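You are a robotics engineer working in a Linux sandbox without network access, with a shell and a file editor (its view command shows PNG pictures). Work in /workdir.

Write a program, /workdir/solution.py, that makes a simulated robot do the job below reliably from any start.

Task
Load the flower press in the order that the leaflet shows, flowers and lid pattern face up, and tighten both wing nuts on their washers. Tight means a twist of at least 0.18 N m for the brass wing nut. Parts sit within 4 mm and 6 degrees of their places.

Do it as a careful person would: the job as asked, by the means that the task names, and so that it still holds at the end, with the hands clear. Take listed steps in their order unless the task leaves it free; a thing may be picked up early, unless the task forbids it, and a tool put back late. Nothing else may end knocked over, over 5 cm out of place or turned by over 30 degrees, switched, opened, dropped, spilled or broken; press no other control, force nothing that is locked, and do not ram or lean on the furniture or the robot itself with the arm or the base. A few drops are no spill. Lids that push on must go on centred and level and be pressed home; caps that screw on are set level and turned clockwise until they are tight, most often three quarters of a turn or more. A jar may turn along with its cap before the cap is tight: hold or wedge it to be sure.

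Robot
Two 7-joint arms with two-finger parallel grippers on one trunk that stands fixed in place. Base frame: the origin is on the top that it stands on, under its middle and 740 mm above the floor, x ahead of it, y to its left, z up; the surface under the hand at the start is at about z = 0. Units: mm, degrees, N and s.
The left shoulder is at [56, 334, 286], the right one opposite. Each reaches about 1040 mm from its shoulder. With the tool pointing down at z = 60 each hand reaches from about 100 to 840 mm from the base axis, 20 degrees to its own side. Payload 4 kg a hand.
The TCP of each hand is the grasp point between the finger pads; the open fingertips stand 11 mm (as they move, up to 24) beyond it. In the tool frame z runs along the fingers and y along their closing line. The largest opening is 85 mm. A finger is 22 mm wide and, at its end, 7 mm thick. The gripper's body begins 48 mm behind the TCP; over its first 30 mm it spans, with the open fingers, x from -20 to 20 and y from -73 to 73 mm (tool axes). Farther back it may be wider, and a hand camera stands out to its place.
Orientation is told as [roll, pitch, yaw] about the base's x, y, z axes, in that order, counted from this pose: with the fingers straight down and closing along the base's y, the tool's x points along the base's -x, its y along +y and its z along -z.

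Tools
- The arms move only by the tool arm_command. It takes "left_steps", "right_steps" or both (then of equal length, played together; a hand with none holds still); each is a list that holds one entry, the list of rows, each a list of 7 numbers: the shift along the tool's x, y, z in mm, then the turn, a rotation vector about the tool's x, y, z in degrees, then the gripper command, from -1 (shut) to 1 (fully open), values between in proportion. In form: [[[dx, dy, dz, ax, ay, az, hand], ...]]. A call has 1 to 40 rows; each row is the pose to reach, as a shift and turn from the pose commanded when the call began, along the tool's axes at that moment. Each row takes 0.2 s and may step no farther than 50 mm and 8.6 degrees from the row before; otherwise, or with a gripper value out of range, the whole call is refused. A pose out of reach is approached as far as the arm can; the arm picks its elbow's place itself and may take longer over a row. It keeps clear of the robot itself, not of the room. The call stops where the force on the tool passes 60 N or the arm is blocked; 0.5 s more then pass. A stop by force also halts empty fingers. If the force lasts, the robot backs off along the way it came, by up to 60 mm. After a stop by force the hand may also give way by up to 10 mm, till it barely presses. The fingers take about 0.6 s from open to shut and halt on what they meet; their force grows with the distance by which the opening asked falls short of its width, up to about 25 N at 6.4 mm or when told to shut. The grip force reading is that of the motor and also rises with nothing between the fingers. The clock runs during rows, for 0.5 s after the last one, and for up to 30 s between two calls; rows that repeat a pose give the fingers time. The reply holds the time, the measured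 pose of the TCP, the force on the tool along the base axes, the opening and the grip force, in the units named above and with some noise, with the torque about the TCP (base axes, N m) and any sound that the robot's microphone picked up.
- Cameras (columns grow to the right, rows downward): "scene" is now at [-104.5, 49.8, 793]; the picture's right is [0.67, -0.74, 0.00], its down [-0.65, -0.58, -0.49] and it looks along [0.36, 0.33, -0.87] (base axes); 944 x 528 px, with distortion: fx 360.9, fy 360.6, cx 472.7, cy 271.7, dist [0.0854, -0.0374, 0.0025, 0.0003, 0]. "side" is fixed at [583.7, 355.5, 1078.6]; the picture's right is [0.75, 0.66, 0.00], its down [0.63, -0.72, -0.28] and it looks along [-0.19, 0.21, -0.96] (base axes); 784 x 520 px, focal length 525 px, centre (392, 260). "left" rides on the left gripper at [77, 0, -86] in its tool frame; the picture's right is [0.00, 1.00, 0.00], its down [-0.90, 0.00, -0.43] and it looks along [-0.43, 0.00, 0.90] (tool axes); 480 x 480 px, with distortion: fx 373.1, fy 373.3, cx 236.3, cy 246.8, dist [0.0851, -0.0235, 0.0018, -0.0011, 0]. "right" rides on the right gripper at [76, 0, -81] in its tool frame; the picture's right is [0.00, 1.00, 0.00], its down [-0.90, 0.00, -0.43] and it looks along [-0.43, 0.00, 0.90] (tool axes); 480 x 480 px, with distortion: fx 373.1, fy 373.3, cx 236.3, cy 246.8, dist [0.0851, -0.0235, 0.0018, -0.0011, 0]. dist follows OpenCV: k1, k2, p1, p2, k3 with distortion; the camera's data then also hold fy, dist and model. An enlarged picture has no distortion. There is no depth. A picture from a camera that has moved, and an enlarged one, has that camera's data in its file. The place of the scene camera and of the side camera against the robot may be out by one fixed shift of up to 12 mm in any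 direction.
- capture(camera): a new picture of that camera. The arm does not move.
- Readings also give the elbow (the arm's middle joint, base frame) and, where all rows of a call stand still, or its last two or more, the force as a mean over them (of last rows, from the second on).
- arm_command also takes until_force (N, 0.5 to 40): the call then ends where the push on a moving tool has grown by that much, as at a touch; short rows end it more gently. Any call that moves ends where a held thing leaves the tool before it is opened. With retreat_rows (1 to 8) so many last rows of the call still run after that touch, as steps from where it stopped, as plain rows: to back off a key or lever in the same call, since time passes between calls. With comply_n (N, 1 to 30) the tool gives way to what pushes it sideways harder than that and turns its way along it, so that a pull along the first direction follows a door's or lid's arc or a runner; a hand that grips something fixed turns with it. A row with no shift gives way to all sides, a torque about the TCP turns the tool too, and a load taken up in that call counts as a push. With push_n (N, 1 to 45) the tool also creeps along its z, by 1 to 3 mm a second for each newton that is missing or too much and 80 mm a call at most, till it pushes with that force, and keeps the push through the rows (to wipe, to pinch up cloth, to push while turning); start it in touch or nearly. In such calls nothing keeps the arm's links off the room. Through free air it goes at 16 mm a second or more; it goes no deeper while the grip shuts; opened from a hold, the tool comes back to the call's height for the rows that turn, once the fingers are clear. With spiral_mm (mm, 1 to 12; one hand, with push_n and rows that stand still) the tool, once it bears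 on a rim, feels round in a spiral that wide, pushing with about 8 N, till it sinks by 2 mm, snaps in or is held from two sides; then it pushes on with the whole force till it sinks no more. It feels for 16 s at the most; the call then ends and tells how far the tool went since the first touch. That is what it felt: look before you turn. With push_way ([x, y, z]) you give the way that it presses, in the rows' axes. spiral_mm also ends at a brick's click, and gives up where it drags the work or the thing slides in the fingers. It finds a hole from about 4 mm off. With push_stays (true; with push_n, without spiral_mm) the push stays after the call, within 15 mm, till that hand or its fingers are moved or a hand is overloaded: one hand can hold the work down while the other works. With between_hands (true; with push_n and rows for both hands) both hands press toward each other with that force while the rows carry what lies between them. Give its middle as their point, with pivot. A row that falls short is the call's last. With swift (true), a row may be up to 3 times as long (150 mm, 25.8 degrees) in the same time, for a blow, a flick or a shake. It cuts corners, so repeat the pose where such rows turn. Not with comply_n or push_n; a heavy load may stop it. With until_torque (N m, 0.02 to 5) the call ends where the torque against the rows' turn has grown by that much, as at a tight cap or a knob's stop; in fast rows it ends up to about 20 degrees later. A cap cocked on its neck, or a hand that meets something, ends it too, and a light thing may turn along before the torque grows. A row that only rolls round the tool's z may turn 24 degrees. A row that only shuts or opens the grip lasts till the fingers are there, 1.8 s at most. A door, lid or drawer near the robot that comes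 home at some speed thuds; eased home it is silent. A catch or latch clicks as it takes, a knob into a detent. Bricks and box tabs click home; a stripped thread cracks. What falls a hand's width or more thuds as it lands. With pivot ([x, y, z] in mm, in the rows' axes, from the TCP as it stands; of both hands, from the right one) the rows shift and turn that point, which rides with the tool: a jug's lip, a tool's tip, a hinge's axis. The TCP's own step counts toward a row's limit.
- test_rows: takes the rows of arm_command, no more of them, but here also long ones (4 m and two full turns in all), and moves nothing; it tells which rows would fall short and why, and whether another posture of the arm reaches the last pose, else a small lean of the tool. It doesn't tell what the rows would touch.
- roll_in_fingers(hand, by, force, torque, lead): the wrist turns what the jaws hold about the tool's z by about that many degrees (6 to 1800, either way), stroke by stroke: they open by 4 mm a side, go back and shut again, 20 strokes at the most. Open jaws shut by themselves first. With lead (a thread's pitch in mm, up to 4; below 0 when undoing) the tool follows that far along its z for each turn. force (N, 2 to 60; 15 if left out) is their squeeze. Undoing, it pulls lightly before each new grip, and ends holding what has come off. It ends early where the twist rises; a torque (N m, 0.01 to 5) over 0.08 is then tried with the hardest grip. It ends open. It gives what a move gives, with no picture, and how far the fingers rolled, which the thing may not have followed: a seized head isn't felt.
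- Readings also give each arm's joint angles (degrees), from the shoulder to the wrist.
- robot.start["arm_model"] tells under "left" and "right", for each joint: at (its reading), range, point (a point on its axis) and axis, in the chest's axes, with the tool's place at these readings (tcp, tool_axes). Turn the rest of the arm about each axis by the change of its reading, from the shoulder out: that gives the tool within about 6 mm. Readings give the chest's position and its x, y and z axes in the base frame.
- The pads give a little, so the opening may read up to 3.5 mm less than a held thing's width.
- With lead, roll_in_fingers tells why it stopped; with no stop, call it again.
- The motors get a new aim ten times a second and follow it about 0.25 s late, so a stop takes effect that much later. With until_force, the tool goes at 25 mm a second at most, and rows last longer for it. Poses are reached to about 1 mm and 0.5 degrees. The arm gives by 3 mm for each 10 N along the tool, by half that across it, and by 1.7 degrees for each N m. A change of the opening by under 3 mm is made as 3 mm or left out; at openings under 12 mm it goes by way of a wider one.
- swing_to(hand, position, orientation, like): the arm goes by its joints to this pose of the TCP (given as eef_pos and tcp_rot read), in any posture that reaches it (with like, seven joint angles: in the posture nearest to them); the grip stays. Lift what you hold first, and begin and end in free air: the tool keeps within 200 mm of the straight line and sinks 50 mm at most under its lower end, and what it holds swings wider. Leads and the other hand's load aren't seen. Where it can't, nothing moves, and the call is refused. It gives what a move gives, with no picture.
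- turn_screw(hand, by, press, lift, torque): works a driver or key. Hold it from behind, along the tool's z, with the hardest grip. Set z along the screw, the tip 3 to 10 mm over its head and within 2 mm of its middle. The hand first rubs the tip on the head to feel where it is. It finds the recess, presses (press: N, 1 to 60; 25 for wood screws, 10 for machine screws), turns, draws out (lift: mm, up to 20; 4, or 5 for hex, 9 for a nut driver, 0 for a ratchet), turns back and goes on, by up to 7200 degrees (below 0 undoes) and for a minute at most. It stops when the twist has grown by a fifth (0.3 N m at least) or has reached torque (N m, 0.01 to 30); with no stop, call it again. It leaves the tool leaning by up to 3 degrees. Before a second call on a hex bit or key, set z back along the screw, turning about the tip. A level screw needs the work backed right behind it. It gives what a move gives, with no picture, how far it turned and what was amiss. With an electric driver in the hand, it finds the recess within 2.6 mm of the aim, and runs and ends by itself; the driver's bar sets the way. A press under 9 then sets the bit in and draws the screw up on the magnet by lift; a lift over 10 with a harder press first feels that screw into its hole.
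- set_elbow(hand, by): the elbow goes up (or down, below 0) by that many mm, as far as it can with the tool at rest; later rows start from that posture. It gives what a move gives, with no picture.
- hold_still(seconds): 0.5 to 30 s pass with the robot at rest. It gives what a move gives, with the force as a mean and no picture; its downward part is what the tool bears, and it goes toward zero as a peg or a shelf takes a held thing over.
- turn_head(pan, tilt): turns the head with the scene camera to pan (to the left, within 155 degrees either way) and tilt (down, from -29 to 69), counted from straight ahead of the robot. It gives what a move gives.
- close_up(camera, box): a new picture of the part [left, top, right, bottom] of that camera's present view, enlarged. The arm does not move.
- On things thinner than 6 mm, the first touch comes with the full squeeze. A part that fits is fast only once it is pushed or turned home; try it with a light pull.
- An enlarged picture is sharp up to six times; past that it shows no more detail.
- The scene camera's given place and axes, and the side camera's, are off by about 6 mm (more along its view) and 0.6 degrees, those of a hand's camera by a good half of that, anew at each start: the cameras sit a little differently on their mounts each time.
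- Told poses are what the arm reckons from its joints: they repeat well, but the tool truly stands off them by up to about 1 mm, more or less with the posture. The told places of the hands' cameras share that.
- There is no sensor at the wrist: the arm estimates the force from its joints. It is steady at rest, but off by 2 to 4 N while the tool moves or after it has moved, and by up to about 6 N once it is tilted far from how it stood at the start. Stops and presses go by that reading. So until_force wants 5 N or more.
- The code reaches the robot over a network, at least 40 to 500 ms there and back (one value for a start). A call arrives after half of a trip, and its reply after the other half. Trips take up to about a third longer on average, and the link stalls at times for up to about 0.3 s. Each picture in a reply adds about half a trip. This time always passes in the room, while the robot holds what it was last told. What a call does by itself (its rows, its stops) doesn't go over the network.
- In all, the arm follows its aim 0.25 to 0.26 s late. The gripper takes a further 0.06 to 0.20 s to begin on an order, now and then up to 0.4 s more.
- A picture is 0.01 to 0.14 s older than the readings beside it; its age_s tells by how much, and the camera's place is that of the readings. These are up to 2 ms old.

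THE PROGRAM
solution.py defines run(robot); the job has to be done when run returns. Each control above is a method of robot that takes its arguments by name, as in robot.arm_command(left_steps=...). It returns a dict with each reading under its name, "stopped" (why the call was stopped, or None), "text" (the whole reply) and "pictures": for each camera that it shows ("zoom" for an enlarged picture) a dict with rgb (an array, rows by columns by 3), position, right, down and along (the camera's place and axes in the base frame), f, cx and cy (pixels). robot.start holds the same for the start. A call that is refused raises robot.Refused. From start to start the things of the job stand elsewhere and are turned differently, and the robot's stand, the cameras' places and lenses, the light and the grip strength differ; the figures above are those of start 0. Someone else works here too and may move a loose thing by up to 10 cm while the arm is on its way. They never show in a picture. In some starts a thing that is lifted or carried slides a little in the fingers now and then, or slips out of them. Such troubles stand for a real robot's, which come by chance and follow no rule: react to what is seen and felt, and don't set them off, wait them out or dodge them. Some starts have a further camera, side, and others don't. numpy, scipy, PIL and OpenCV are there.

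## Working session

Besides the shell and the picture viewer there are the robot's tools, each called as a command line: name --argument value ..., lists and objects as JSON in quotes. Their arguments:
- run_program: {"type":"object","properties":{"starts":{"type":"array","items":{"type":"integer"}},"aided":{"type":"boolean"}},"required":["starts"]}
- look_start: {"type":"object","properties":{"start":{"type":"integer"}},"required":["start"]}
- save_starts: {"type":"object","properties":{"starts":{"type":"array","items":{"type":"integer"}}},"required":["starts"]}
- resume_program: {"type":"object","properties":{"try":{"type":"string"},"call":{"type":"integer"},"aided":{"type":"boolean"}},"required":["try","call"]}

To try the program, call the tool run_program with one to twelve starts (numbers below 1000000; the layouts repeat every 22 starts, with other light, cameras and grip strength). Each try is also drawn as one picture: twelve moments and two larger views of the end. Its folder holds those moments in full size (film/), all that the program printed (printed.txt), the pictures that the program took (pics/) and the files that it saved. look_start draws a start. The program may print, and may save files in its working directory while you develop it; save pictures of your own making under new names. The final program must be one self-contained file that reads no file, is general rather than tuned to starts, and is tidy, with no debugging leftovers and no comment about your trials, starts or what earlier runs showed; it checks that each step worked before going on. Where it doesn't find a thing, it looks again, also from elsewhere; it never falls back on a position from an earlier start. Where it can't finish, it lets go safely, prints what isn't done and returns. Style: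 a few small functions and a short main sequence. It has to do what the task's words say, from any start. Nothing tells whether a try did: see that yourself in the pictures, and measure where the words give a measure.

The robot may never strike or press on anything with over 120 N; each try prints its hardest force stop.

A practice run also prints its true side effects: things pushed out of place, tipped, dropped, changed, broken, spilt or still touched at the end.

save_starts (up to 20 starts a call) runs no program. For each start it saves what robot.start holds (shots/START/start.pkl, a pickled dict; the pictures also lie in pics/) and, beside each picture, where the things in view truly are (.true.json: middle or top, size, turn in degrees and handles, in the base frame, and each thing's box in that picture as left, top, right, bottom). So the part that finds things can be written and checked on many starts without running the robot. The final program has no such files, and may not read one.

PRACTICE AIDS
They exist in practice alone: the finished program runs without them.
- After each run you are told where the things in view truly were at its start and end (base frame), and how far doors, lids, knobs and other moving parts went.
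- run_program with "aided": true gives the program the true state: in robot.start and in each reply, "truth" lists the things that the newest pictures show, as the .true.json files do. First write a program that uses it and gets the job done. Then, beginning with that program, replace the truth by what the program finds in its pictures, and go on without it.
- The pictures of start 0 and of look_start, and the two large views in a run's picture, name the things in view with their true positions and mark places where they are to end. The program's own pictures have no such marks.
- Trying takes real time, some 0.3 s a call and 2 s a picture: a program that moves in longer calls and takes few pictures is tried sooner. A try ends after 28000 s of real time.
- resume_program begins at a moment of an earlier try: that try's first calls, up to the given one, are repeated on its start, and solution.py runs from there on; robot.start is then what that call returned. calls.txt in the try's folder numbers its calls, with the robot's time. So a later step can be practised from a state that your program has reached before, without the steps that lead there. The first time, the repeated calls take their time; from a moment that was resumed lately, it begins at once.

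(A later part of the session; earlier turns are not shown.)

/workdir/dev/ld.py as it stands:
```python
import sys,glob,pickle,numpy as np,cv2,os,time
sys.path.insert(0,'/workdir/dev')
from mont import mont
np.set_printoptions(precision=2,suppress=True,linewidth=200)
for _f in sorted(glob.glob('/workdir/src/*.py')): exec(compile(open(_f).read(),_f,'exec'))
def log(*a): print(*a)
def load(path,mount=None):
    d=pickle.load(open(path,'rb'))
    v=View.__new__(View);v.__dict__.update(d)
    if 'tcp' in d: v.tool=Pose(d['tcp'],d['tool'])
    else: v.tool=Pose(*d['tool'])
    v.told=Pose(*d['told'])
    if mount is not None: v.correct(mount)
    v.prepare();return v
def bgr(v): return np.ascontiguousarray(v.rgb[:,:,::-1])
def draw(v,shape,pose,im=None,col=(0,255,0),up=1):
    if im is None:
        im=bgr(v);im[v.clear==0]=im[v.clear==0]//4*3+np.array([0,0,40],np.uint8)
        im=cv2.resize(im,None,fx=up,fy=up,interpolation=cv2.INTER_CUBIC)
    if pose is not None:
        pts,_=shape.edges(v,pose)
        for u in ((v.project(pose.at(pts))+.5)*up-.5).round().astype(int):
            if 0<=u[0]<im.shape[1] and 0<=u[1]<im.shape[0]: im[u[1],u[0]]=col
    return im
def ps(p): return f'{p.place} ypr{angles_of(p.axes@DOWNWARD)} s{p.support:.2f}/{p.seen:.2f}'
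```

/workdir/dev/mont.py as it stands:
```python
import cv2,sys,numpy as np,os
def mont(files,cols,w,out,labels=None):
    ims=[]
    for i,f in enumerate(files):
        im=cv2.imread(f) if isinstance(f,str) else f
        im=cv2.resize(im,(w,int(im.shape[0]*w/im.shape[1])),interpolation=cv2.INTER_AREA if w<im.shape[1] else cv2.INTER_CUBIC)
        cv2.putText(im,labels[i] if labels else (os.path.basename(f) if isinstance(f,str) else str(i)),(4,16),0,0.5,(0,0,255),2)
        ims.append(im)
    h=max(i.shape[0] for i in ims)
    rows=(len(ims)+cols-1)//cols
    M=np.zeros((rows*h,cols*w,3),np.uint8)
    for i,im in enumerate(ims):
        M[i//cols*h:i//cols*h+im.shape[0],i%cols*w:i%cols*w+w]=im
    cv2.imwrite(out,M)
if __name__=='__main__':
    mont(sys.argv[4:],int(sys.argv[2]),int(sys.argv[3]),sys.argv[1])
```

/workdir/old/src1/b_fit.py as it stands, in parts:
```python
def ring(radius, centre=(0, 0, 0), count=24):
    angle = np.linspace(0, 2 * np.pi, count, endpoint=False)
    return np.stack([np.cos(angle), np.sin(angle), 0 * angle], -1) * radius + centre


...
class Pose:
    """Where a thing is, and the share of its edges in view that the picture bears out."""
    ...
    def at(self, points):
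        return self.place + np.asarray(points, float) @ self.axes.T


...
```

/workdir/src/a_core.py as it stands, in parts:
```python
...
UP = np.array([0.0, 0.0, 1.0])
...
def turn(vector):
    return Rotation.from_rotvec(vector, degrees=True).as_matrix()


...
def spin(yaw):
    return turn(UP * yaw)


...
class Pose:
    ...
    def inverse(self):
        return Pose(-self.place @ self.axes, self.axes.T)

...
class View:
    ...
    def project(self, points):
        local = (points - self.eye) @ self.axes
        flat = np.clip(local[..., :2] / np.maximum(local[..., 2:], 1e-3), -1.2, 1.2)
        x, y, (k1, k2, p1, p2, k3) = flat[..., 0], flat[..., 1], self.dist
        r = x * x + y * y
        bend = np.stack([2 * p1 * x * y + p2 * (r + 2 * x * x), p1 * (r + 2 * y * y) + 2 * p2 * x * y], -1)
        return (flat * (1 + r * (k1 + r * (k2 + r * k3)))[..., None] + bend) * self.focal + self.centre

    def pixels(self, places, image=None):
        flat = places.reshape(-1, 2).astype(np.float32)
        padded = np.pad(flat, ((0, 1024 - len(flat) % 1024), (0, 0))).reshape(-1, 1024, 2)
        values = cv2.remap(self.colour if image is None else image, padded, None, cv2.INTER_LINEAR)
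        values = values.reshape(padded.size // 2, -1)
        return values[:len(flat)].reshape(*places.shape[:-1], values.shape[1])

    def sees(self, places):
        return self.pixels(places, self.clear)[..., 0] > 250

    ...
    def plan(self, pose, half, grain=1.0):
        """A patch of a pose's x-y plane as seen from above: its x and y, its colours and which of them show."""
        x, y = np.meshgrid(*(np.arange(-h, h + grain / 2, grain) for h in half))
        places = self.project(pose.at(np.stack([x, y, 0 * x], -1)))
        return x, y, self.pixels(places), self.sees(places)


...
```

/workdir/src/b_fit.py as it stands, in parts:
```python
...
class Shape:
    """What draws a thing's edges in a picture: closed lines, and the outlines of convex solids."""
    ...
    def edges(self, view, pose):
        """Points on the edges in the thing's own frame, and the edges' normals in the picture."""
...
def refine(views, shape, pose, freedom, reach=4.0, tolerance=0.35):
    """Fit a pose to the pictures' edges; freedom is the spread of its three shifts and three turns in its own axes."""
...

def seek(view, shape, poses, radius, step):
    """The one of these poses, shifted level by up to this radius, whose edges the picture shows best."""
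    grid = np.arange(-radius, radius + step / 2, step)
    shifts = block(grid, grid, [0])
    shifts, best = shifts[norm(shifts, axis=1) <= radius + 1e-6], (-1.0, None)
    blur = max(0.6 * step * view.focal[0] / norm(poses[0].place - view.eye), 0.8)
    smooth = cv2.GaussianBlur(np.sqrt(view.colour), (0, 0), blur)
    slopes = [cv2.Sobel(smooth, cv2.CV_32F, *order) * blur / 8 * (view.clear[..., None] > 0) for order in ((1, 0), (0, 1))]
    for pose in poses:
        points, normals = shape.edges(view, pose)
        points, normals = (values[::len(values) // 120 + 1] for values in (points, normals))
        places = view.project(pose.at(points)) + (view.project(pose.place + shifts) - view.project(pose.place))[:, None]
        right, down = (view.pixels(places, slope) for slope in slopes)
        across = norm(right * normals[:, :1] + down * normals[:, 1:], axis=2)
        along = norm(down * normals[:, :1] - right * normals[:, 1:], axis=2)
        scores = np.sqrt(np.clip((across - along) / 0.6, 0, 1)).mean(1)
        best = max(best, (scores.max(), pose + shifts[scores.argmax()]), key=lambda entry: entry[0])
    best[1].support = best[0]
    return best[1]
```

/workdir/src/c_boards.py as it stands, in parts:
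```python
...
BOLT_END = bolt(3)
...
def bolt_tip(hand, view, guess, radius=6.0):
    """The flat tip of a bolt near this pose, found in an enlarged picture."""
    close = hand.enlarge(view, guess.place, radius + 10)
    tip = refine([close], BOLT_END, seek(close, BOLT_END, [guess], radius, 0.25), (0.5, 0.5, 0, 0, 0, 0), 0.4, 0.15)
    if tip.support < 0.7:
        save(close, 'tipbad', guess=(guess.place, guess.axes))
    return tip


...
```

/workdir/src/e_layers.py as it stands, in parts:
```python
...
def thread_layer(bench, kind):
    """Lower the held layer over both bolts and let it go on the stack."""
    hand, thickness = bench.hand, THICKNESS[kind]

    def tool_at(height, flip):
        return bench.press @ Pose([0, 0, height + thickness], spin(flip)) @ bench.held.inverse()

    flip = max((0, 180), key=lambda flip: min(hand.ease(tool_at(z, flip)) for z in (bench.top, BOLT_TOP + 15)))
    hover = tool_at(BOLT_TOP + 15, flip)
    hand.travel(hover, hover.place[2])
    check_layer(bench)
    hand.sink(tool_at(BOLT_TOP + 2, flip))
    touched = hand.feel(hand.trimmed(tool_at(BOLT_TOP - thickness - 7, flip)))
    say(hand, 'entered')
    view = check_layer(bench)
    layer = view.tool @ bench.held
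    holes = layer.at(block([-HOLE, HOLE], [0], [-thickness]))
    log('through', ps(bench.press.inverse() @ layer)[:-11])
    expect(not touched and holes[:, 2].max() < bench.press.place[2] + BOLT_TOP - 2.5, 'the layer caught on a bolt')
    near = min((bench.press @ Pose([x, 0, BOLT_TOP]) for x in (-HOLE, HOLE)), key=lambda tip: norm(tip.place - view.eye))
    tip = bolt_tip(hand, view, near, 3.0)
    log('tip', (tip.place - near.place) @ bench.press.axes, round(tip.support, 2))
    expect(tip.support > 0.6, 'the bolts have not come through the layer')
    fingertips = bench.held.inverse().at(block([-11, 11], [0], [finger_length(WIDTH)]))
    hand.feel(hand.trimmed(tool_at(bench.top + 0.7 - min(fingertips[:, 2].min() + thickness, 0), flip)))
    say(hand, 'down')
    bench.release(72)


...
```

```bash
cd /workdir; python3 - <<'E'
s=open('src/b_fit.py').read()
s=s[:s.index('def seek')]
s+='''def seek(view, shape, poses, radius, grain):
    """Where the picture's edges match the shape in one of these poses, shifted level by up to a radius; the best first."""
    centre = poses[0].place
    size = int(max(norm(part, axis=1).max() for part in shape.lines + shape.solids) * 1.3 / grain) + 2
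    x, y, colours, shows = view.plan(Pose(centre), [(round(radius / grain) + size) * grain] * 2, grain)
    smooth = cv2.GaussianBlur(np.sqrt(colours), (0, 0), 0.8)
    slopes = (cv2.Sobel(smooth, cv2.CV_32F, 1, 0) + 1j * cv2.Sobel(smooth, cv2.CV_32F, 0, 1)) / 8
    field = (slopes ** 2).sum(2) / ((np.abs(slopes) ** 2).sum(2) + 0.012) * ndimage.binary_erosion(shows, iterations=2)
    stretch = view.project(centre + np.eye(3)[:2]) - view.project(centre)
    scores = []
    for pose in poses:
        points, normals = shape.edges(view, pose)
        cells = (view.project(pose.at(points)) - view.project(centre)) @ np.linalg.inv(stretch) / grain
        kernel = np.zeros((2 * size + 1, 2 * size + 1), complex)
        np.add.at(kernel, tuple(np.clip(cells.round().astype(int) + size, 0, 2 * size).T[::-1]),
                  np.exp(2j * np.angle(normals @ stretch.T @ [1, 1j])) / len(points))
        scores.append(cv2.filter2D(field.real, -1, kernel.real) + cv2.filter2D(field.imag, -1, kernel.imag))
    best, which = np.max(scores, 0) * (np.hypot(x, y) <= radius), np.argmax(scores, 0)
    peaks = sorted(map(tuple, np.argwhere((best == ndimage.maximum_filter(best, size // 2 + 1)) & (best > 0.15))), key=lambda at: -best[at])
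    return [Pose(poses[which[at]].place + [x[at], y[at], 0], poses[which[at]].axes, best[at]) for at in peaks[:12]]


def locate(view, shape, poses, radius, grain, freedom, count=2):
    """Search round these poses and fit the best matches; the support is zero where there is none."""
    fits = [refine([view], shape, pose, freedom, 5 * grain, grain) for pose in seek(view, shape, poses, radius, grain)[:count]]
    return max(fits + [Pose(poses[0].place, poses[0].axes)], key=lambda pose: pose.support * min(pose.seen + 0.4, 1))
'''
open('src/b_fit.py','w').write(s)
s=open('src/c_boards.py').read()
s=s.replace("tip = refine([close], BOLT_END, seek(close, BOLT_END, [guess], radius, 0.25), (0.5, 0.5, 0, 0, 0, 0), 0.4, 0.15)","tip = locate(close, BOLT_END, [guess], radius, 0.15, (0.5, 0.5, 0, 0, 0, 0))")
open('src/c_boards.py','w').write(s)
s=open('src/e_layers.py').read()
s=s.replace("key=lambda tip: norm(tip.place - view.eye))","key=lambda tip: -tip.place @ view.tool.axes[:, 0])")
open('src/e_layers.py','w').write(s)
E
cat > src/f_small.py <<'E'


# The washers and the wing nuts

WASHER_RADIUS, WASHER_THICKNESS, RIB = 10.0, 1.6, 15.0
WASHER = Shape([ring(WASHER_RADIUS, count=36), ring(3.3)], pitch=0.5)
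WING = [(4.5, 1.7), (12.1, 4.5), (16.55, 10), (17, 15), (15, 18), (10.9, 18), (4.5, 9)]
NUT = Shape(solids=[np.vstack([ring(6.8), ring(5.7, UP * 10)])]
            + [np.array([(side * x, y, z) for x, z in WING for y in (-1.7, 1.7)]) for side in (1, -1)], pitch=0.5)


def ground_point(view, pixel, height):
    """Where the ray through a pixel meets a level plane."""
    ray = view.axes @ np.append((np.array(pixel) - view.centre) / view.focal, 1)
    return view.eye + ray * (height - view.eye[2]) / ray[2]


def brass_spots(view):
    """The middles of nut-sized patches of brass colour, taken to lie on the table."""
    centre = ground_point(view, (240, 200), 7)
    x, y, colours, shows = view.plan(Pose(centre), [min(norm(centre - view.eye), 400)] * 2)
    red, green, blue = np.moveaxis(np.log(colours + 6), -1, 0)
    brass = shows & (green - blue > 0.62) & (green - blue > 1.25 * (red - green))
    labels, count = ndimage.label(ndimage.binary_closing(brass, iterations=4))
    patches = [labels == k for k in 1 + np.flatnonzero(np.bincount(labels.ravel())[1:] > 12)]
    return [(centre + [x[patch].mean(), y[patch].mean(), 0],patch.sum()) for patch in patches if patch.sum() < 900]
E
cat > dev/t6.py <<'E'
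exec(open('dev/ld.py').read())
M=pickle.load(open('dev/mounts.pkl','rb'))
for s in (0,3,4,9,38,81):
    T=pickle.load(open(f'runs/009_start{s}/truth.pkl','rb'))
    for n in ('sv0','sv2','cal1','baseside'):
        v=load(f'runs/009_start{s}/{n}.pkl',M[s])
        def vis(t): return v.sees(v.project(np.array([t['centre']],float)))[0]
        W=[t for t in T if 'washer' in t['name'] and vis(t)];N=[t for t in T if 'nut' in t['name'] and vis(t)]
        t0=time.time()
        c=seek(v,WASHER,[Pose(ground_point(v,(240,200),16.6))],330,1.0)
        ok=[any(norm(t['centre'][:2]-p.place[:2])<4 for t in W) for p in c]
        b=brass_spots(v)
        okb=[any(norm(t['centre'][:2]-p[:2])<16 for t in N) for p,_ in b]
        print(s,n,len(W),np.array([p.support for p,o in zip(c,ok) if o]),'false',np.array([p.support for p,o in zip(c,ok) if not o][:2]),'| nuts',len(N),[int(a) for (_,a),o in zip(b,okb) if o],'false',[int(a) for (_,a),o in zip(b,okb) if not o][:8],round(time.time()-t0,1))
E
python3 dev/t6.py
```

```text
0 sv0 2 [0.84 0.65] false [0.93 0.93] | nuts 2 [212] false [13, 21] 0.3
0 sv2 2 [0.67 0.57] false [0.92 0.89] | nuts 1 [233] false [17] 0.2
0 cal1 1 [0.57] false [0.9  0.88] | nuts 2 [266, 289] false [14, 24] 0.2
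0 baseside 1 [0.37] false [0.91 0.91] | nuts 0 [] false [665, 18] 0.2
3 sv0 2 [0.89 0.7 ] false [0.9  0.89] | nuts 2 [277, 70] false [17, 32] 0.2
3 sv2 2 [0.89 0.76] false [0.9  0.88] | nuts 1 [317] false [19] 0.2
3 cal1 1 [0.59] false [0.88 0.86] | nuts 2 [361, 242] false [15] 0.2
3 baseside 2 [0.74 0.72] false [0.57 0.55] | nuts 1 [356] false [21] 0.2
4 sv0 2 [0.94 0.93] false [0.93 0.92] | nuts 2 [65, 15, 19, 156] false [22, 24] 0.2
4 sv2 2 [0.84 0.78] false [0.92 0.9 ] | nuts 0 [] false [] 0.2
4 cal1 1 [0.6] false [0.89 0.88] | nuts 2 [246, 77] false [] 0.2
4 baseside 2 [0.91 0.75] false [0.69 0.64] | nuts 0 [] false [15, 22, 21] 0.2
9 sv0 2 [0.7  0.67] false [0.91 0.89] | nuts 1 [119] false [22, 18, 82, 25, 13, 20] 0.2
9 sv2 2 [0.73 0.72] false [0.68 0.68] | nuts 2 [170, 112] false [21, 24, 27] 0.2
9 cal1 0 [] false [0.48 0.48] | nuts 0 [] false [22, 37, 36, 22, 36, 21, 35] 0.2
9 baseside 0 [] false [0.9  0.89] | nuts 1 [250] false [22] 0.2
38 sv0 2 [0.68 0.66] false [0.93 0.92] | nuts 2 [23] false [14] 0.2
38 sv2 2 [0.76 0.73] false [0.63 0.6 ] | nuts 2 [50, 82, 92] false [] 0.2
38 cal1 0 [] false [0.47 0.45] | nuts 0 [] false [14, 30] 0.2
38 baseside 2 [0.91 0.67] false [0.63 0.59] | nuts 0 [] false [92] 0.2
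81 sv0 2 [0.7  0.63] false [0.93 0.92] | nuts 2 [103, 211] false [16, 16, 18, 16, 14, 13, 18] 0.2
81 sv2 2 [0.72 0.67] false [0.76 0.74] | nuts 2 [102, 262] false [13, 15, 18, 20, 19] 0.2
81 cal1 0 [] false [0.64 0.61] | nuts 1 [270] false [34, 20, 34, 18, 34, 21] 0.2
81 baseside 0 [] false [0.9  0.88] | nuts 0 [] false [23, 15] 0.2
```

```bash
cd /workdir; cat > dev/t7.py <<'E'
exec(open('dev/ld.py').read())
M=pickle.load(open('dev/mounts.pkl','rb'))
ims=[]
for s in (0,3,4,9,38,81):
    T=pickle.load(open(f'runs/009_start{s}/truth.pkl','rb'))
    for n in ('sv0','cal1'):
        v=load(f'runs/009_start{s}/{n}.pkl',M[s])
        def vis(t): return v.sees(v.project(np.array([t['centre']],float)))[0]
        N=[t for t in T if 'nut' in t['name'] and vis(t)]
        t0=time.time()
        g=ground_point(v,(240,200),6.7)
        c=seek(v,NUT,[Pose(g,spin(y)@turn([95,0,0])) for y in range(0,360,15)],330,1.0)
        ok=[any(norm(t['centre'][:2]-p.at([0,0,9])[:2])<5 for t in N) for p in c]
        print(s,n,len(N),np.array([p.support for p,o in zip(c,ok) if o]),'false',np.array([p.support for p,o in zip(c,ok) if not o][:3]),round(time.time()-t0,1))
        for t in N: ims.append(v.plan(Pose(t['centre']),(30,30),.5)[2][...,::-1].astype(np.uint8))
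mont(ims,10,140,'view/a.png')
E
python3 dev/t7.py
```

```text
0 sv0 2 [0.69 0.65] false [0.55 0.51 0.5 ] 1.3
0 cal1 2 [] false [0.52 0.51 0.5 ] 1.2
3 sv0 2 [0.68 0.58] false [0.53 0.5  0.49] 1.3
3 cal1 2 [0.56 0.49] false [0.53 0.52 0.51] 1.3
4 sv0 2 [0.69 0.68] false [0.52 0.51 0.49] 1.4
4 cal1 2 [0.63 0.63] false [0.52 0.5  0.49] 1.3
9 sv0 1 [] false [0.53 0.52 0.5 ] 1.4
9 cal1 0 [] false [0.51 0.51 0.5 ] 1.2
38 sv0 2 [0.59 0.54] false [0.51 0.51 0.5 ] 1.3
38 cal1 0 [] false [0.54 0.53 0.52] 1.2
81 sv0 2 [0.69 0.59] false [0.54 0.5  0.5 ] 1.2
81 cal1 1 [] false [0.53 0.52 0.5 ] 1.1
```

View /workdir/view/a.png

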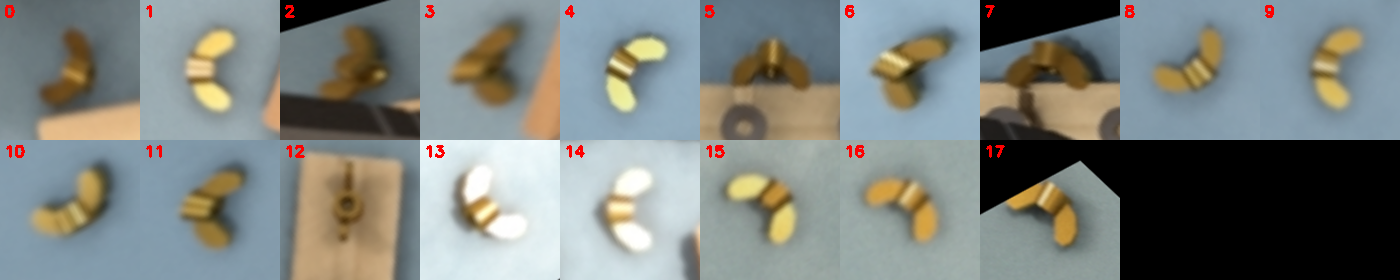

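```bash
cd /workdir; python3 - <<'E'
s=open('src/f_small.py').read()
s=s[:s.index('def brass_spots')]
s+='''def brass_spots(view):
    """The middles of nut-sized patches of brass colour, the largest first, taken to lie on the table."""
    centre = ground_point(view, (240, 200), 7)
    x, y, colours, shows = view.plan(Pose(centre), [min(norm(centre - view.eye), 400)] * 2)
    red, green, blue = np.moveaxis(np.log(colours + 6), -1, 0)
    brass = shows & (green - blue > 0.5) & (green - blue > 1.2 * (red - green))
    labels, _ = ndimage.label(ndimage.binary_dilation(brass, iterations=4))
    sizes = np.bincount(labels[brass], minlength=1)
    return [centre + [x[labels == k].mean(), y[labels == k].mean(), 0] for k in np.argsort(-sizes) if 12 < sizes[k] < 900][:8]


def nut_in(view, point, radius=14.0):
    """The wing nut near this point, lying or standing; its pose is that of its seating face."""
    middle = Pose(UP * 9)
    lying = [Pose(point, spin(yaw) @ turn([95, 0, 0])) @ middle.inverse() for yaw in range(0, 360, 12)]
    standing = [Pose(point, spin(yaw)) @ middle.inverse() for yaw in range(0, 180, 12)]
    rough = seek(view, NUT, lying, radius + 9, 0.5)[:2] + seek(view, NUT, standing, radius, 0.5)[:1]
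    fits = [refine([view], NUT, pose, (3, 3, 3, 6, 6, 6), 2.5, 0.4) for pose in rough]
    best = max(fits + [Pose(point)], key=lambda pose: pose.support * pose.seen)
    return refine([view], NUT, best, (2, 2, 2, 6, 6, 6), 0.8, 0.25) if best.support else best


def washer_in(view, point, radius=8.0):
    """The steel washer near this point; its pose is that of its top face."""
    pose = locate(view, WASHER, [Pose(point)], radius, 0.4, (2, 2, 6, 0, 0, 0))
    pose = refine([view], WASHER, pose, (1, 1, 6, 0, 0, 0), 0.8, 0.2) if pose.support else pose
    face = np.log(np.median(view.pixels(view.project(pose.at(ring(6.5)))), axis=0) + 8)
    pose.support *= np.ptp(face) < 0.4
    return pose
'''
open('src/f_small.py','w').write(s)
E
cat > dev/t8.py <<'E'
exec(open('dev/ld.py').read())
M=pickle.load(open('dev/mounts.pkl','rb'))
ims=[]
for s in (0,3,4,9,38,81):
    for k in range(3):
        v=load(f'runs/009_start{s}/smallz{k}.pkl',M[s]);t=v.truth;t0=time.time()
        c=np.array([*t['centre'][:2],7 if k<2 else 16.6])+[3,-2,0]
        p=(nut_in if k<2 else washer_in)(v,c)
        print(s,k,p.at([0,0,9*(k<2)]),t['centre'],'tilt',round(p.tilt),t['tilt'],'roll',round(np.degrees(np.arcsin(p.axes[2,0]))),round(p.support,2),round(p.seen,2),round(time.time()-t0,1))
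        ims.append(draw(v,NUT if k<2 else WASHER,p))
mont(ims,6,260,'view/a.png')
E
python3 dev/t8.py
```

```text
0 0 [349.78 378.21   4.84] [350.0, 379.0, 6.0] tilt 95 95 roll 3 0.88 1.0 0.6
0 1 [342.14 649.92   5.88] [342.0, 650.0, 6.0] tilt 96 95 roll 5 1.0 1.0 0.6
0 2 [457.48 402.01  17.62] [457.0, 402.0, 16.0] tilt 0 0 roll 0 0.98 0.99 0.1
3 0 [339.32 627.69   5.7 ] [339.0, 628.0, 6.0] tilt 95 95 roll 6 0.97 1.0 0.5
3 1 [406.63 373.7   10.64] [406.0, 374.0, 8.0] tilt 112 79 roll 0 0.89 1.0 0.7
3 2 [445.33 402.21  17.86] [445.0, 402.0, 16.0] tilt 0 0 roll 0 0.93 0.99 0.1
4 0 [384.16 627.2    6.14] [383.0, 628.0, 6.0] tilt 96 95 roll -4 0.98 1.0 0.6
4 1 [450.24 574.36   4.76] [449.0, 575.0, 6.0] tilt 95 95 roll 3 0.73 1.0 0.7
4 2 [443.68 414.85  17.81] [443.0, 415.0, 16.0] tilt 0 0 roll 0 0.93 0.99 0.1
9 0 [ 454.33 -646.59    2.48] [456.0, -644.0, 17.0] tilt 2 0 roll 1 0.82 0.99 0.7
9 1 [ 762.93 -383.35    7.1 ] [762.0, -382.0, 6.0] tilt 96 95 roll 5 0.98 0.64 0.7
9 2 [ 455.  -599.    16.6] [452.0, -597.0, 16.0] tilt 0 0 roll 0 0.0 0.0 0.0
38 0 [ 668.99 -512.93    5.24] [670.0, -513.0, 6.0] tilt 95 95 roll 5 0.93 1.0 0.7
38 1 [ 498.05 -650.32    6.46] [498.0, -651.0, 6.0] tilt 95 95 roll -8 0.97 1.0 0.7
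38 2 [ 440.29 -572.54   17.77] [441.0, -573.0, 16.0] tilt 0 0 roll 0 0.92 0.99 0.1
81 0 [ 676.76 -533.02    5.97] [677.0, -532.0, 6.0] tilt 96 95 roll -3 1.0 1.0 0.7
81 1 [ 572.29 -521.09    4.86] [574.0, -520.0, 6.0] tilt 95 95 roll -2 0.8 1.0 0.6
81 2 [ 424.77 -588.82   17.8 ] [426.0, -588.0, 16.0] tilt 0 0 roll 0 0.92 0.99 0.1
```

View /workdir/view/a.png

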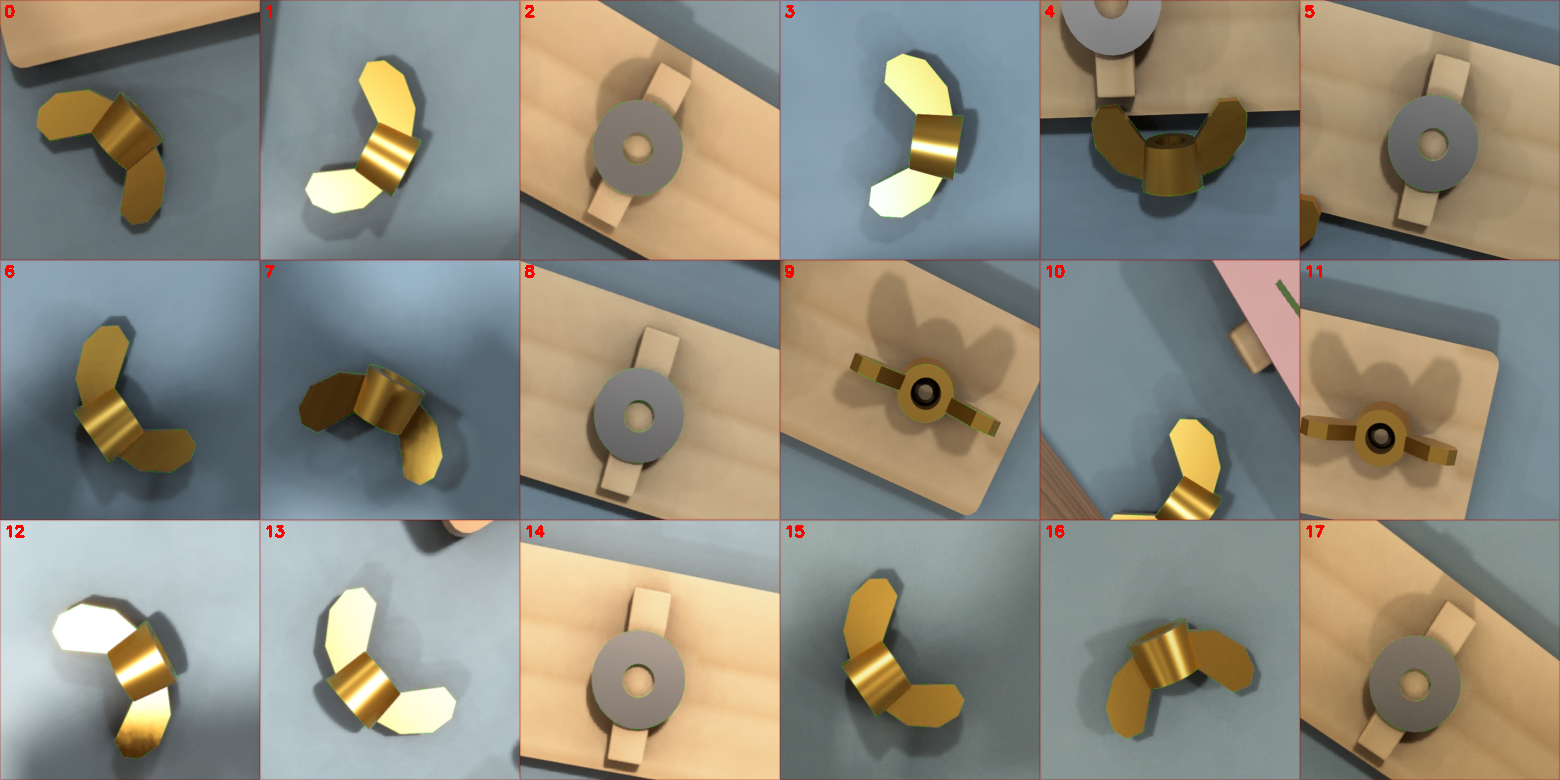

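```bash
cd /workdir; ls; wc -l src/*.py dev/*.py
```

```text
dev
old
pics
runs
shots
solution.py
src
start0
view
  305 src/a_core.py
  104 src/b_fit.py
  111 src/c_boards.py
  115 src/d_bench.py
  116 src/e_layers.py
   46 src/f_small.py
   16 dev/dbg.py
   23 dev/e1.py
   35 dev/e2.py
   16 dev/e3.py
   33 dev/e4.py
   10 dev/e5.py
   25 dev/ld.py
   19 dev/leaf.py
   53 dev/lib0.py
   28 dev/m1.py
   10 dev/main1.py
   16 dev/mont.py
   14 dev/summ.py
   13 dev/summ2.py
    8 dev/summ3.py
   18 dev/t1.py
   29 dev/t2.py
   13 dev/t3.py
   12 dev/t4.py
   13 dev/t5.py
   14 dev/t6.py
   16 dev/t7.py
   11 dev/t8.py
 1242 total
```

```bash
cd /workdir; cat src/a_core.py
```

```text
"""Load the flower press as its leaflet shows and tighten both wing nuts (mm, degrees, N)."""
import cv2
import numpy as np
from numpy.linalg import norm
from scipy import ndimage, optimize
from scipy.spatial.transform import Rotation

UP = np.array([0.0, 0.0, 1.0])
DOWNWARD = np.diag([-1.0, 1.0, -1.0])
UPPER_ARM, FOREARM, WRIST = 421.0, 314.0, 310.0


class Trouble(Exception):
    """A step did not come out as it should."""


def expect(condition, complaint):
    if not condition:
        raise Trouble(complaint)


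# Geometry

def turn(vector):
    return Rotation.from_rotvec(vector, degrees=True).as_matrix()


def turn_of(matrix):
    return Rotation.from_matrix(matrix).as_rotvec(degrees=True)


def spin(yaw):
    return turn(UP * yaw)


def wrap(angle, period=360.0):
    return (angle + period / 2) % period - period / 2


def bearing(vector):
    return np.degrees(np.arctan2(vector[1], vector[0]))


def attitude(yaw, lean=0.0, roll=0.0):
    """Tool axes; a positive lean swings the hand's camera over the top."""
    return Rotation.from_euler('xyz', [roll, lean, yaw], degrees=True).as_matrix() @ DOWNWARD


def angles_of(axes):
    return Rotation.from_matrix(axes @ DOWNWARD).as_euler('xyz', degrees=True)[::-1]


def block(xs, ys, zs):
    return np.array([[x, y, z] for x in xs for y in ys for z in zs], float)


def ring(radius, centre=(0, 0, 0), count=24):
    angle = np.linspace(0, 2 * np.pi, count, endpoint=False)
    return np.stack([np.cos(angle), np.sin(angle), 0 * angle], -1) * radius + centre


class Pose:
    """A place with axes; for a fitted thing also the share of its edges that show and that the picture bears out."""

    def __init__(self, place, axes=np.eye(3), support=0.0, seen=0.0):
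        self.place, self.axes, self.support, self.seen = np.array(place, float), axes, support, seen

    def __add__(self, shift):
        return Pose(self.place + shift, self.axes)

    def __matmul__(self, other):
        return Pose(self.at(other.place), self.axes @ other.axes)

    def inverse(self):
        return Pose(-self.place @ self.axes, self.axes.T)

    def at(self, points):
        return self.place + np.asarray(points, float) @ self.axes.T

    def turned(self, vector):
        return Pose(self.place, self.axes @ turn(vector))

    def lifted_to(self, height):
        return Pose([*self.place[:2], height], self.axes)

    def gap_to(self, other):
        return norm((self.place - other.place)[:2])

    @property
    def yaw(self):
        return bearing(self.axes[:, 0])

    @property
    def tilt(self):
        return np.degrees(np.arccos(np.clip(self.axes[2, 2], -1, 1)))


def finger_length(gap):
    """How far the fingertips stand beyond the TCP at this opening."""
    return np.sqrt(57.15 ** 2 - (gap / 2 - 5.2) ** 2) - 32.5


def gripper_solids(gap, spare=0.0):
    """The fingers and their links as convex bodies in the tool frame."""
    tip, inner = finger_length(gap), gap / 2
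    finger = np.vstack([block([-11 - spare, 11 + spare], [inner - spare, inner + 7 + spare], [tip + spare]),
                        block([-11 - spare, 11 + spare], [inner - spare, inner + 13 + spare], [tip - 38])])
    links = np.vstack([block([-19, 19], [inner + 4, inner + 33], [tip - 42]), block([-19, 19], [inner + 4, 62], [-55])])
    return [finger, finger * [1, -1, 1], links, links * [1, -1, 1]]


# The robot

def camera_pose(picture):
    axes = np.array([picture[k] for k in ('right', 'down', 'along')]).T
    return Pose(picture['position'], Rotation.from_matrix(axes).as_matrix())


class View:
    """A hand camera's picture with its place in the base frame."""

    def __init__(self, picture, hand):
        self.rgb, self.gap = picture['rgb'], hand.gap
        self.tool = Pose(hand.now.place, camera_pose(picture).axes @ hand.camera.axes.T)
        self.told = self.tool @ hand.camera
        self.focal = np.array([picture['f'], picture.get('fy', picture['f'])])
        self.centre = np.array([picture['cx'], picture['cy']])
        self.dist = np.array(picture.get('dist', np.zeros(5)), float)
        self.correct(hand.mount)
        self.prepare()

    def prepare(self):
        self.colour = self.rgb.astype(np.float32)
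        self.clear = np.pad(np.full(np.subtract(self.rgb.shape[:2], 4), 255, np.uint8), 2)
        for solid in gripper_solids(self.gap, 0.5):
            self.hide(self.tool.at(solid))

    def correct(self, mount):
        """Apply the camera's shift and turn on its mount, given in tool axes."""
        self.eye = self.told.place + self.tool.axes @ mount[:3]
        self.axes = turn(self.tool.axes @ mount[3:]) @ self.told.axes

    def project(self, points):
        local = (points - self.eye) @ self.axes
        flat = np.clip(local[..., :2] / np.maximum(local[..., 2:], 1e-3), -1.2, 1.2)
        x, y, (k1, k2, p1, p2, k3) = flat[..., 0], flat[..., 1], self.dist
        r = x * x + y * y
        bend = np.stack([2 * p1 * x * y + p2 * (r + 2 * x * x), p1 * (r + 2 * y * y) + 2 * p2 * x * y], -1)
        return (flat * (1 + r * (k1 + r * (k2 + r * k3)))[..., None] + bend) * self.focal + self.centre

    def pixels(self, places, image=None):
        flat = places.reshape(-1, 2).astype(np.float32)
        padded = np.pad(flat, ((0, 1024 - len(flat) % 1024), (0, 0))).reshape(-1, 1024, 2)
        values = cv2.remap(self.colour if image is None else image, padded, None, cv2.INTER_LINEAR)
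        values = values.reshape(padded.size // 2, -1)
        return values[:len(flat)].reshape(*places.shape[:-1], values.shape[1])

    def sees(self, places):
        return self.pixels(places, self.clear)[..., 0] > 250

    def hide(self, corners):
        """Leave out the part of the picture that this convex body covers."""
        cv2.fillConvexPoly(self.clear, cv2.convexHull(self.project(corners).astype(np.int32)), 0)

    def plan(self, pose, half, grain=1.0):
        """A patch of a pose's x-y plane as seen from above: its x and y, its colours and which of them show."""
        x, y = np.meshgrid(*(np.arange(-h, h + grain / 2, grain) for h in half))
        places = self.project(pose.at(np.stack([x, y, 0 * x], -1)))
        return x, y, self.pixels(places), self.sees(places)


class Hand:
    """One arm with its gripper and camera."""

    def __init__(self, robot, side):
        self.robot, self.side, self.sign = robot, side, 1 if side == 'left' else -1
        self.shoulder = np.array(robot.start['arm_model'][side]['point'][1]) + robot.start['chest position']
        self.mount = np.zeros(6)
        self.note(robot.start)
        self.aim, self.aim_gap = self.now, min(self.gap, 85.0)
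        self.camera = self.now.inverse() @ camera_pose(robot.start['pictures'][side])

    def note(self, reply):
        self.reply = reply
        self.now = Pose(reply[f'{self.side}_eef_pos'], attitude(*reply[f'{self.side}_tcp_rot'][::-1]))
        self.gap = reply[f'{self.side}_finger_gap']
        self.force = np.array(reply[f'{self.side}_wrist_force'])
        self.torque = np.array(reply[f'{self.side}_ft_torque'])
        self.joints = np.array(reply[f'{self.side}_joint angles'])

    def play(self, poses, **options):
        """Run through these poses, one a row; tell whether the arm was stopped on the way."""
        for first in range(0, len(poses), 40):
            part = poses[first:first + 40]
            steps = [self.aim.inverse() @ pose for pose in part]
            rows = [np.r_[step.place, turn_of(step.axes), self.aim_gap / 42.5 - 1].tolist() for step in steps]
            self.note(self.robot.arm_command(**{f'{self.side}_steps': [rows]}, **options))
            self.aim = self.now if self.reply['stopped'] or 'out of reach' in self.reply['text'] else part[-1]
            if self.reply['stopped']:
                return True
        return False

    @staticmethod
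    def path(start, goal, step=45.0, swing=None):
        """Rows along a straight line, turning by the given yaw or else the short way round."""
        begin, shift = angles_of(start.axes), goal.place - start.place
        change = wrap(angles_of(goal.axes) - begin)
        change[0] = change[0] if swing is None else swing
        count = int(max(norm(shift) / step, norm(change) / 8.0)) + 1
        return [Pose(start.place + shift * k, attitude(*(begin + change * k))) for k in np.arange(1, count + 1) / count]

    def move(self, goal, step=45.0, rest=1, **options):
        return self.play(self.path(self.aim, goal, step) + [goal] * rest, **options)

    def feel(self, goal, force=8.0):
        """Go gently to a pose; tell whether something was touched before it."""
        return self.move(goal, step=4.0, until_force=force)

    def trimmed(self, goal):
        """The aim that makes up for what the joints fell short by in the last move."""
        expect(norm(self.aim.place - self.now.place) < 4, 'the arm does not get there')
        return self.aim @ self.now.inverse() @ goal

    def sink(self, goal):
        """Come straight down to a pose exactly."""
        self.move(goal + UP * 9, step=10.0)
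        for height in (4, 0):
            self.move(self.trimmed(goal + UP * height), rest=2)

    def grip(self, gap):
        self.aim_gap = float(np.clip(gap, 0, 85))
        self.play([self.aim])

    def limbs(self, pose):
        """The wrist, and the highest place that the elbow can take, with the tool at this pose."""
        wrist = pose.at([0, 0, -WRIST])
        line = wrist - self.shoulder
        span = norm(line)
        along = np.clip((UPPER_ARM ** 2 + span ** 2 - FOREARM ** 2) / (2 * span), -UPPER_ARM, UPPER_ARM)
        above = UP - line * line[2] / span ** 2
        return wrist, self.shoulder + line / span * along + above / norm(above) * np.sqrt(UPPER_ARM ** 2 - along ** 2)

    def wrist_angles(self, pose):
        """The wrist's bend, and its twist from the middle of its range."""
        wrist, elbow = self.limbs(pose)
        x, y, z = (wrist - elbow) @ pose.axes
        return np.degrees(np.arctan2(np.hypot(x, y), z)), np.degrees(np.arctan2(y, x))

    def ease(self, pose):
        """How far the arm stays from its limits at this pose, roughly in degrees."""
        span, (bend, twist) = norm(self.limbs(pose)[0] - self.shoulder), self.wrist_angles(pose)
        return min((span - 245) / 2, (730 - span) / 2, 117 - bend, bend - 8, 175 - abs(twist))

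    def easiest(self, poses, enough=20.0):
        """The first of these poses that the arm takes with ease, or else the least strained one."""
        return max(poses, key=lambda pose: min(self.ease(pose), enough))

    def travel(self, goal, height=110.0):
        """Rise, cross over the way round that the wrist allows, and come down at the pose."""
        start, over = (pose.lifted_to(max(pose.place[2], height)) for pose in (self.aim, goal))
        rows = self.path(self.aim, start) if start.place[2] > self.aim.place[2] else []
        sweep = wrap(bearing(self.limbs(over)[0] - self.shoulder) - bearing(self.limbs(start)[0] - self.shoulder))
        twist = -self.sign * self.joints[6]
        wanted = self.wrist_angles(over)[1] - twist + sweep
        swing = wanted + wrap(angles_of(over.axes)[0] - angles_of(start.axes)[0] - wanted)
        early, late = Pose(start.place, over.axes), Pose(over.place, start.axes)
        ways = [self.path(start, over, swing=swing), self.path(start, late) + self.path(late, over, swing=swing),
                self.path(start, early, swing=swing) + self.path(early, over)]
        rows += max(ways, key=lambda way: min(5.0, *(self.ease(pose) + 0.01 for pose in way)))
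        expect(not self.play(rows + [over] * 2), 'the arm met something on its way')
        sag = self.limbs(over)[1][2] - self.reply[f'{self.side}_elbow'][2]
        if sag > 25:
            self.note(self.robot.set_elbow(hand=self.side, by=float(sag)))
        miss = self.now.place - self.aim.place
        self.aim = self.now if norm(miss) > 2 else self.aim + 0.3 * miss
        if norm(self.aim.place - goal.place) > 1.5:
            expect(not self.move(goal, rest=2), 'the arm met something on its way')

    def unfold(self, goal):
        """Go to a high pose in the plain posture: shoulder forward, elbow up, wrist bent down."""
        if self.joints[1] < 0 or self.joints[5] < 0:
            self.move(self.aim.lifted_to(goal.place[2]))
            like = [-self.sign * bearing(goal.place - self.shoulder), 25, 0, 65, 0, 90, -self.sign * self.wrist_angles(goal)[1]]
            try:
                self.note(self.robot.swing_to(hand=self.side, position=goal.place.tolist(), like=np.array(like).tolist(),
                                              orientation=angles_of(goal.axes)[::-1].tolist()))
                self.aim = self.now
            except self.robot.Refused:
                pass
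        self.travel(goal, goal.place[2])

    def stance(self, point, axes, distance, pixel=(240, 170)):
        """The pose with these axes from which the point shows at this pixel from this far."""
        ray = self.camera.axes @ np.append((np.array(pixel) - 240) / 373, 1)
        return Pose(point - axes @ (self.camera.place + self.mount[:3] + distance * ray / norm(ray)), axes)

    def look(self):
        return View(self.robot.capture(camera=self.side)['pictures'][self.side], self)

    def enlarge(self, view, point, half):
        """A closer picture of what lies within this distance of a point of the present view."""
        size = np.clip(half * view.focal[0] / norm(point - view.eye), 40, 200)
        middle = np.clip(view.project(point), size, len(view.rgb) - size)
        box = np.round([*(middle - size), *(middle + size)]).astype(int).tolist()
        return View(self.robot.close_up(camera=self.side, box=box)['pictures']['zoom'], self)
```

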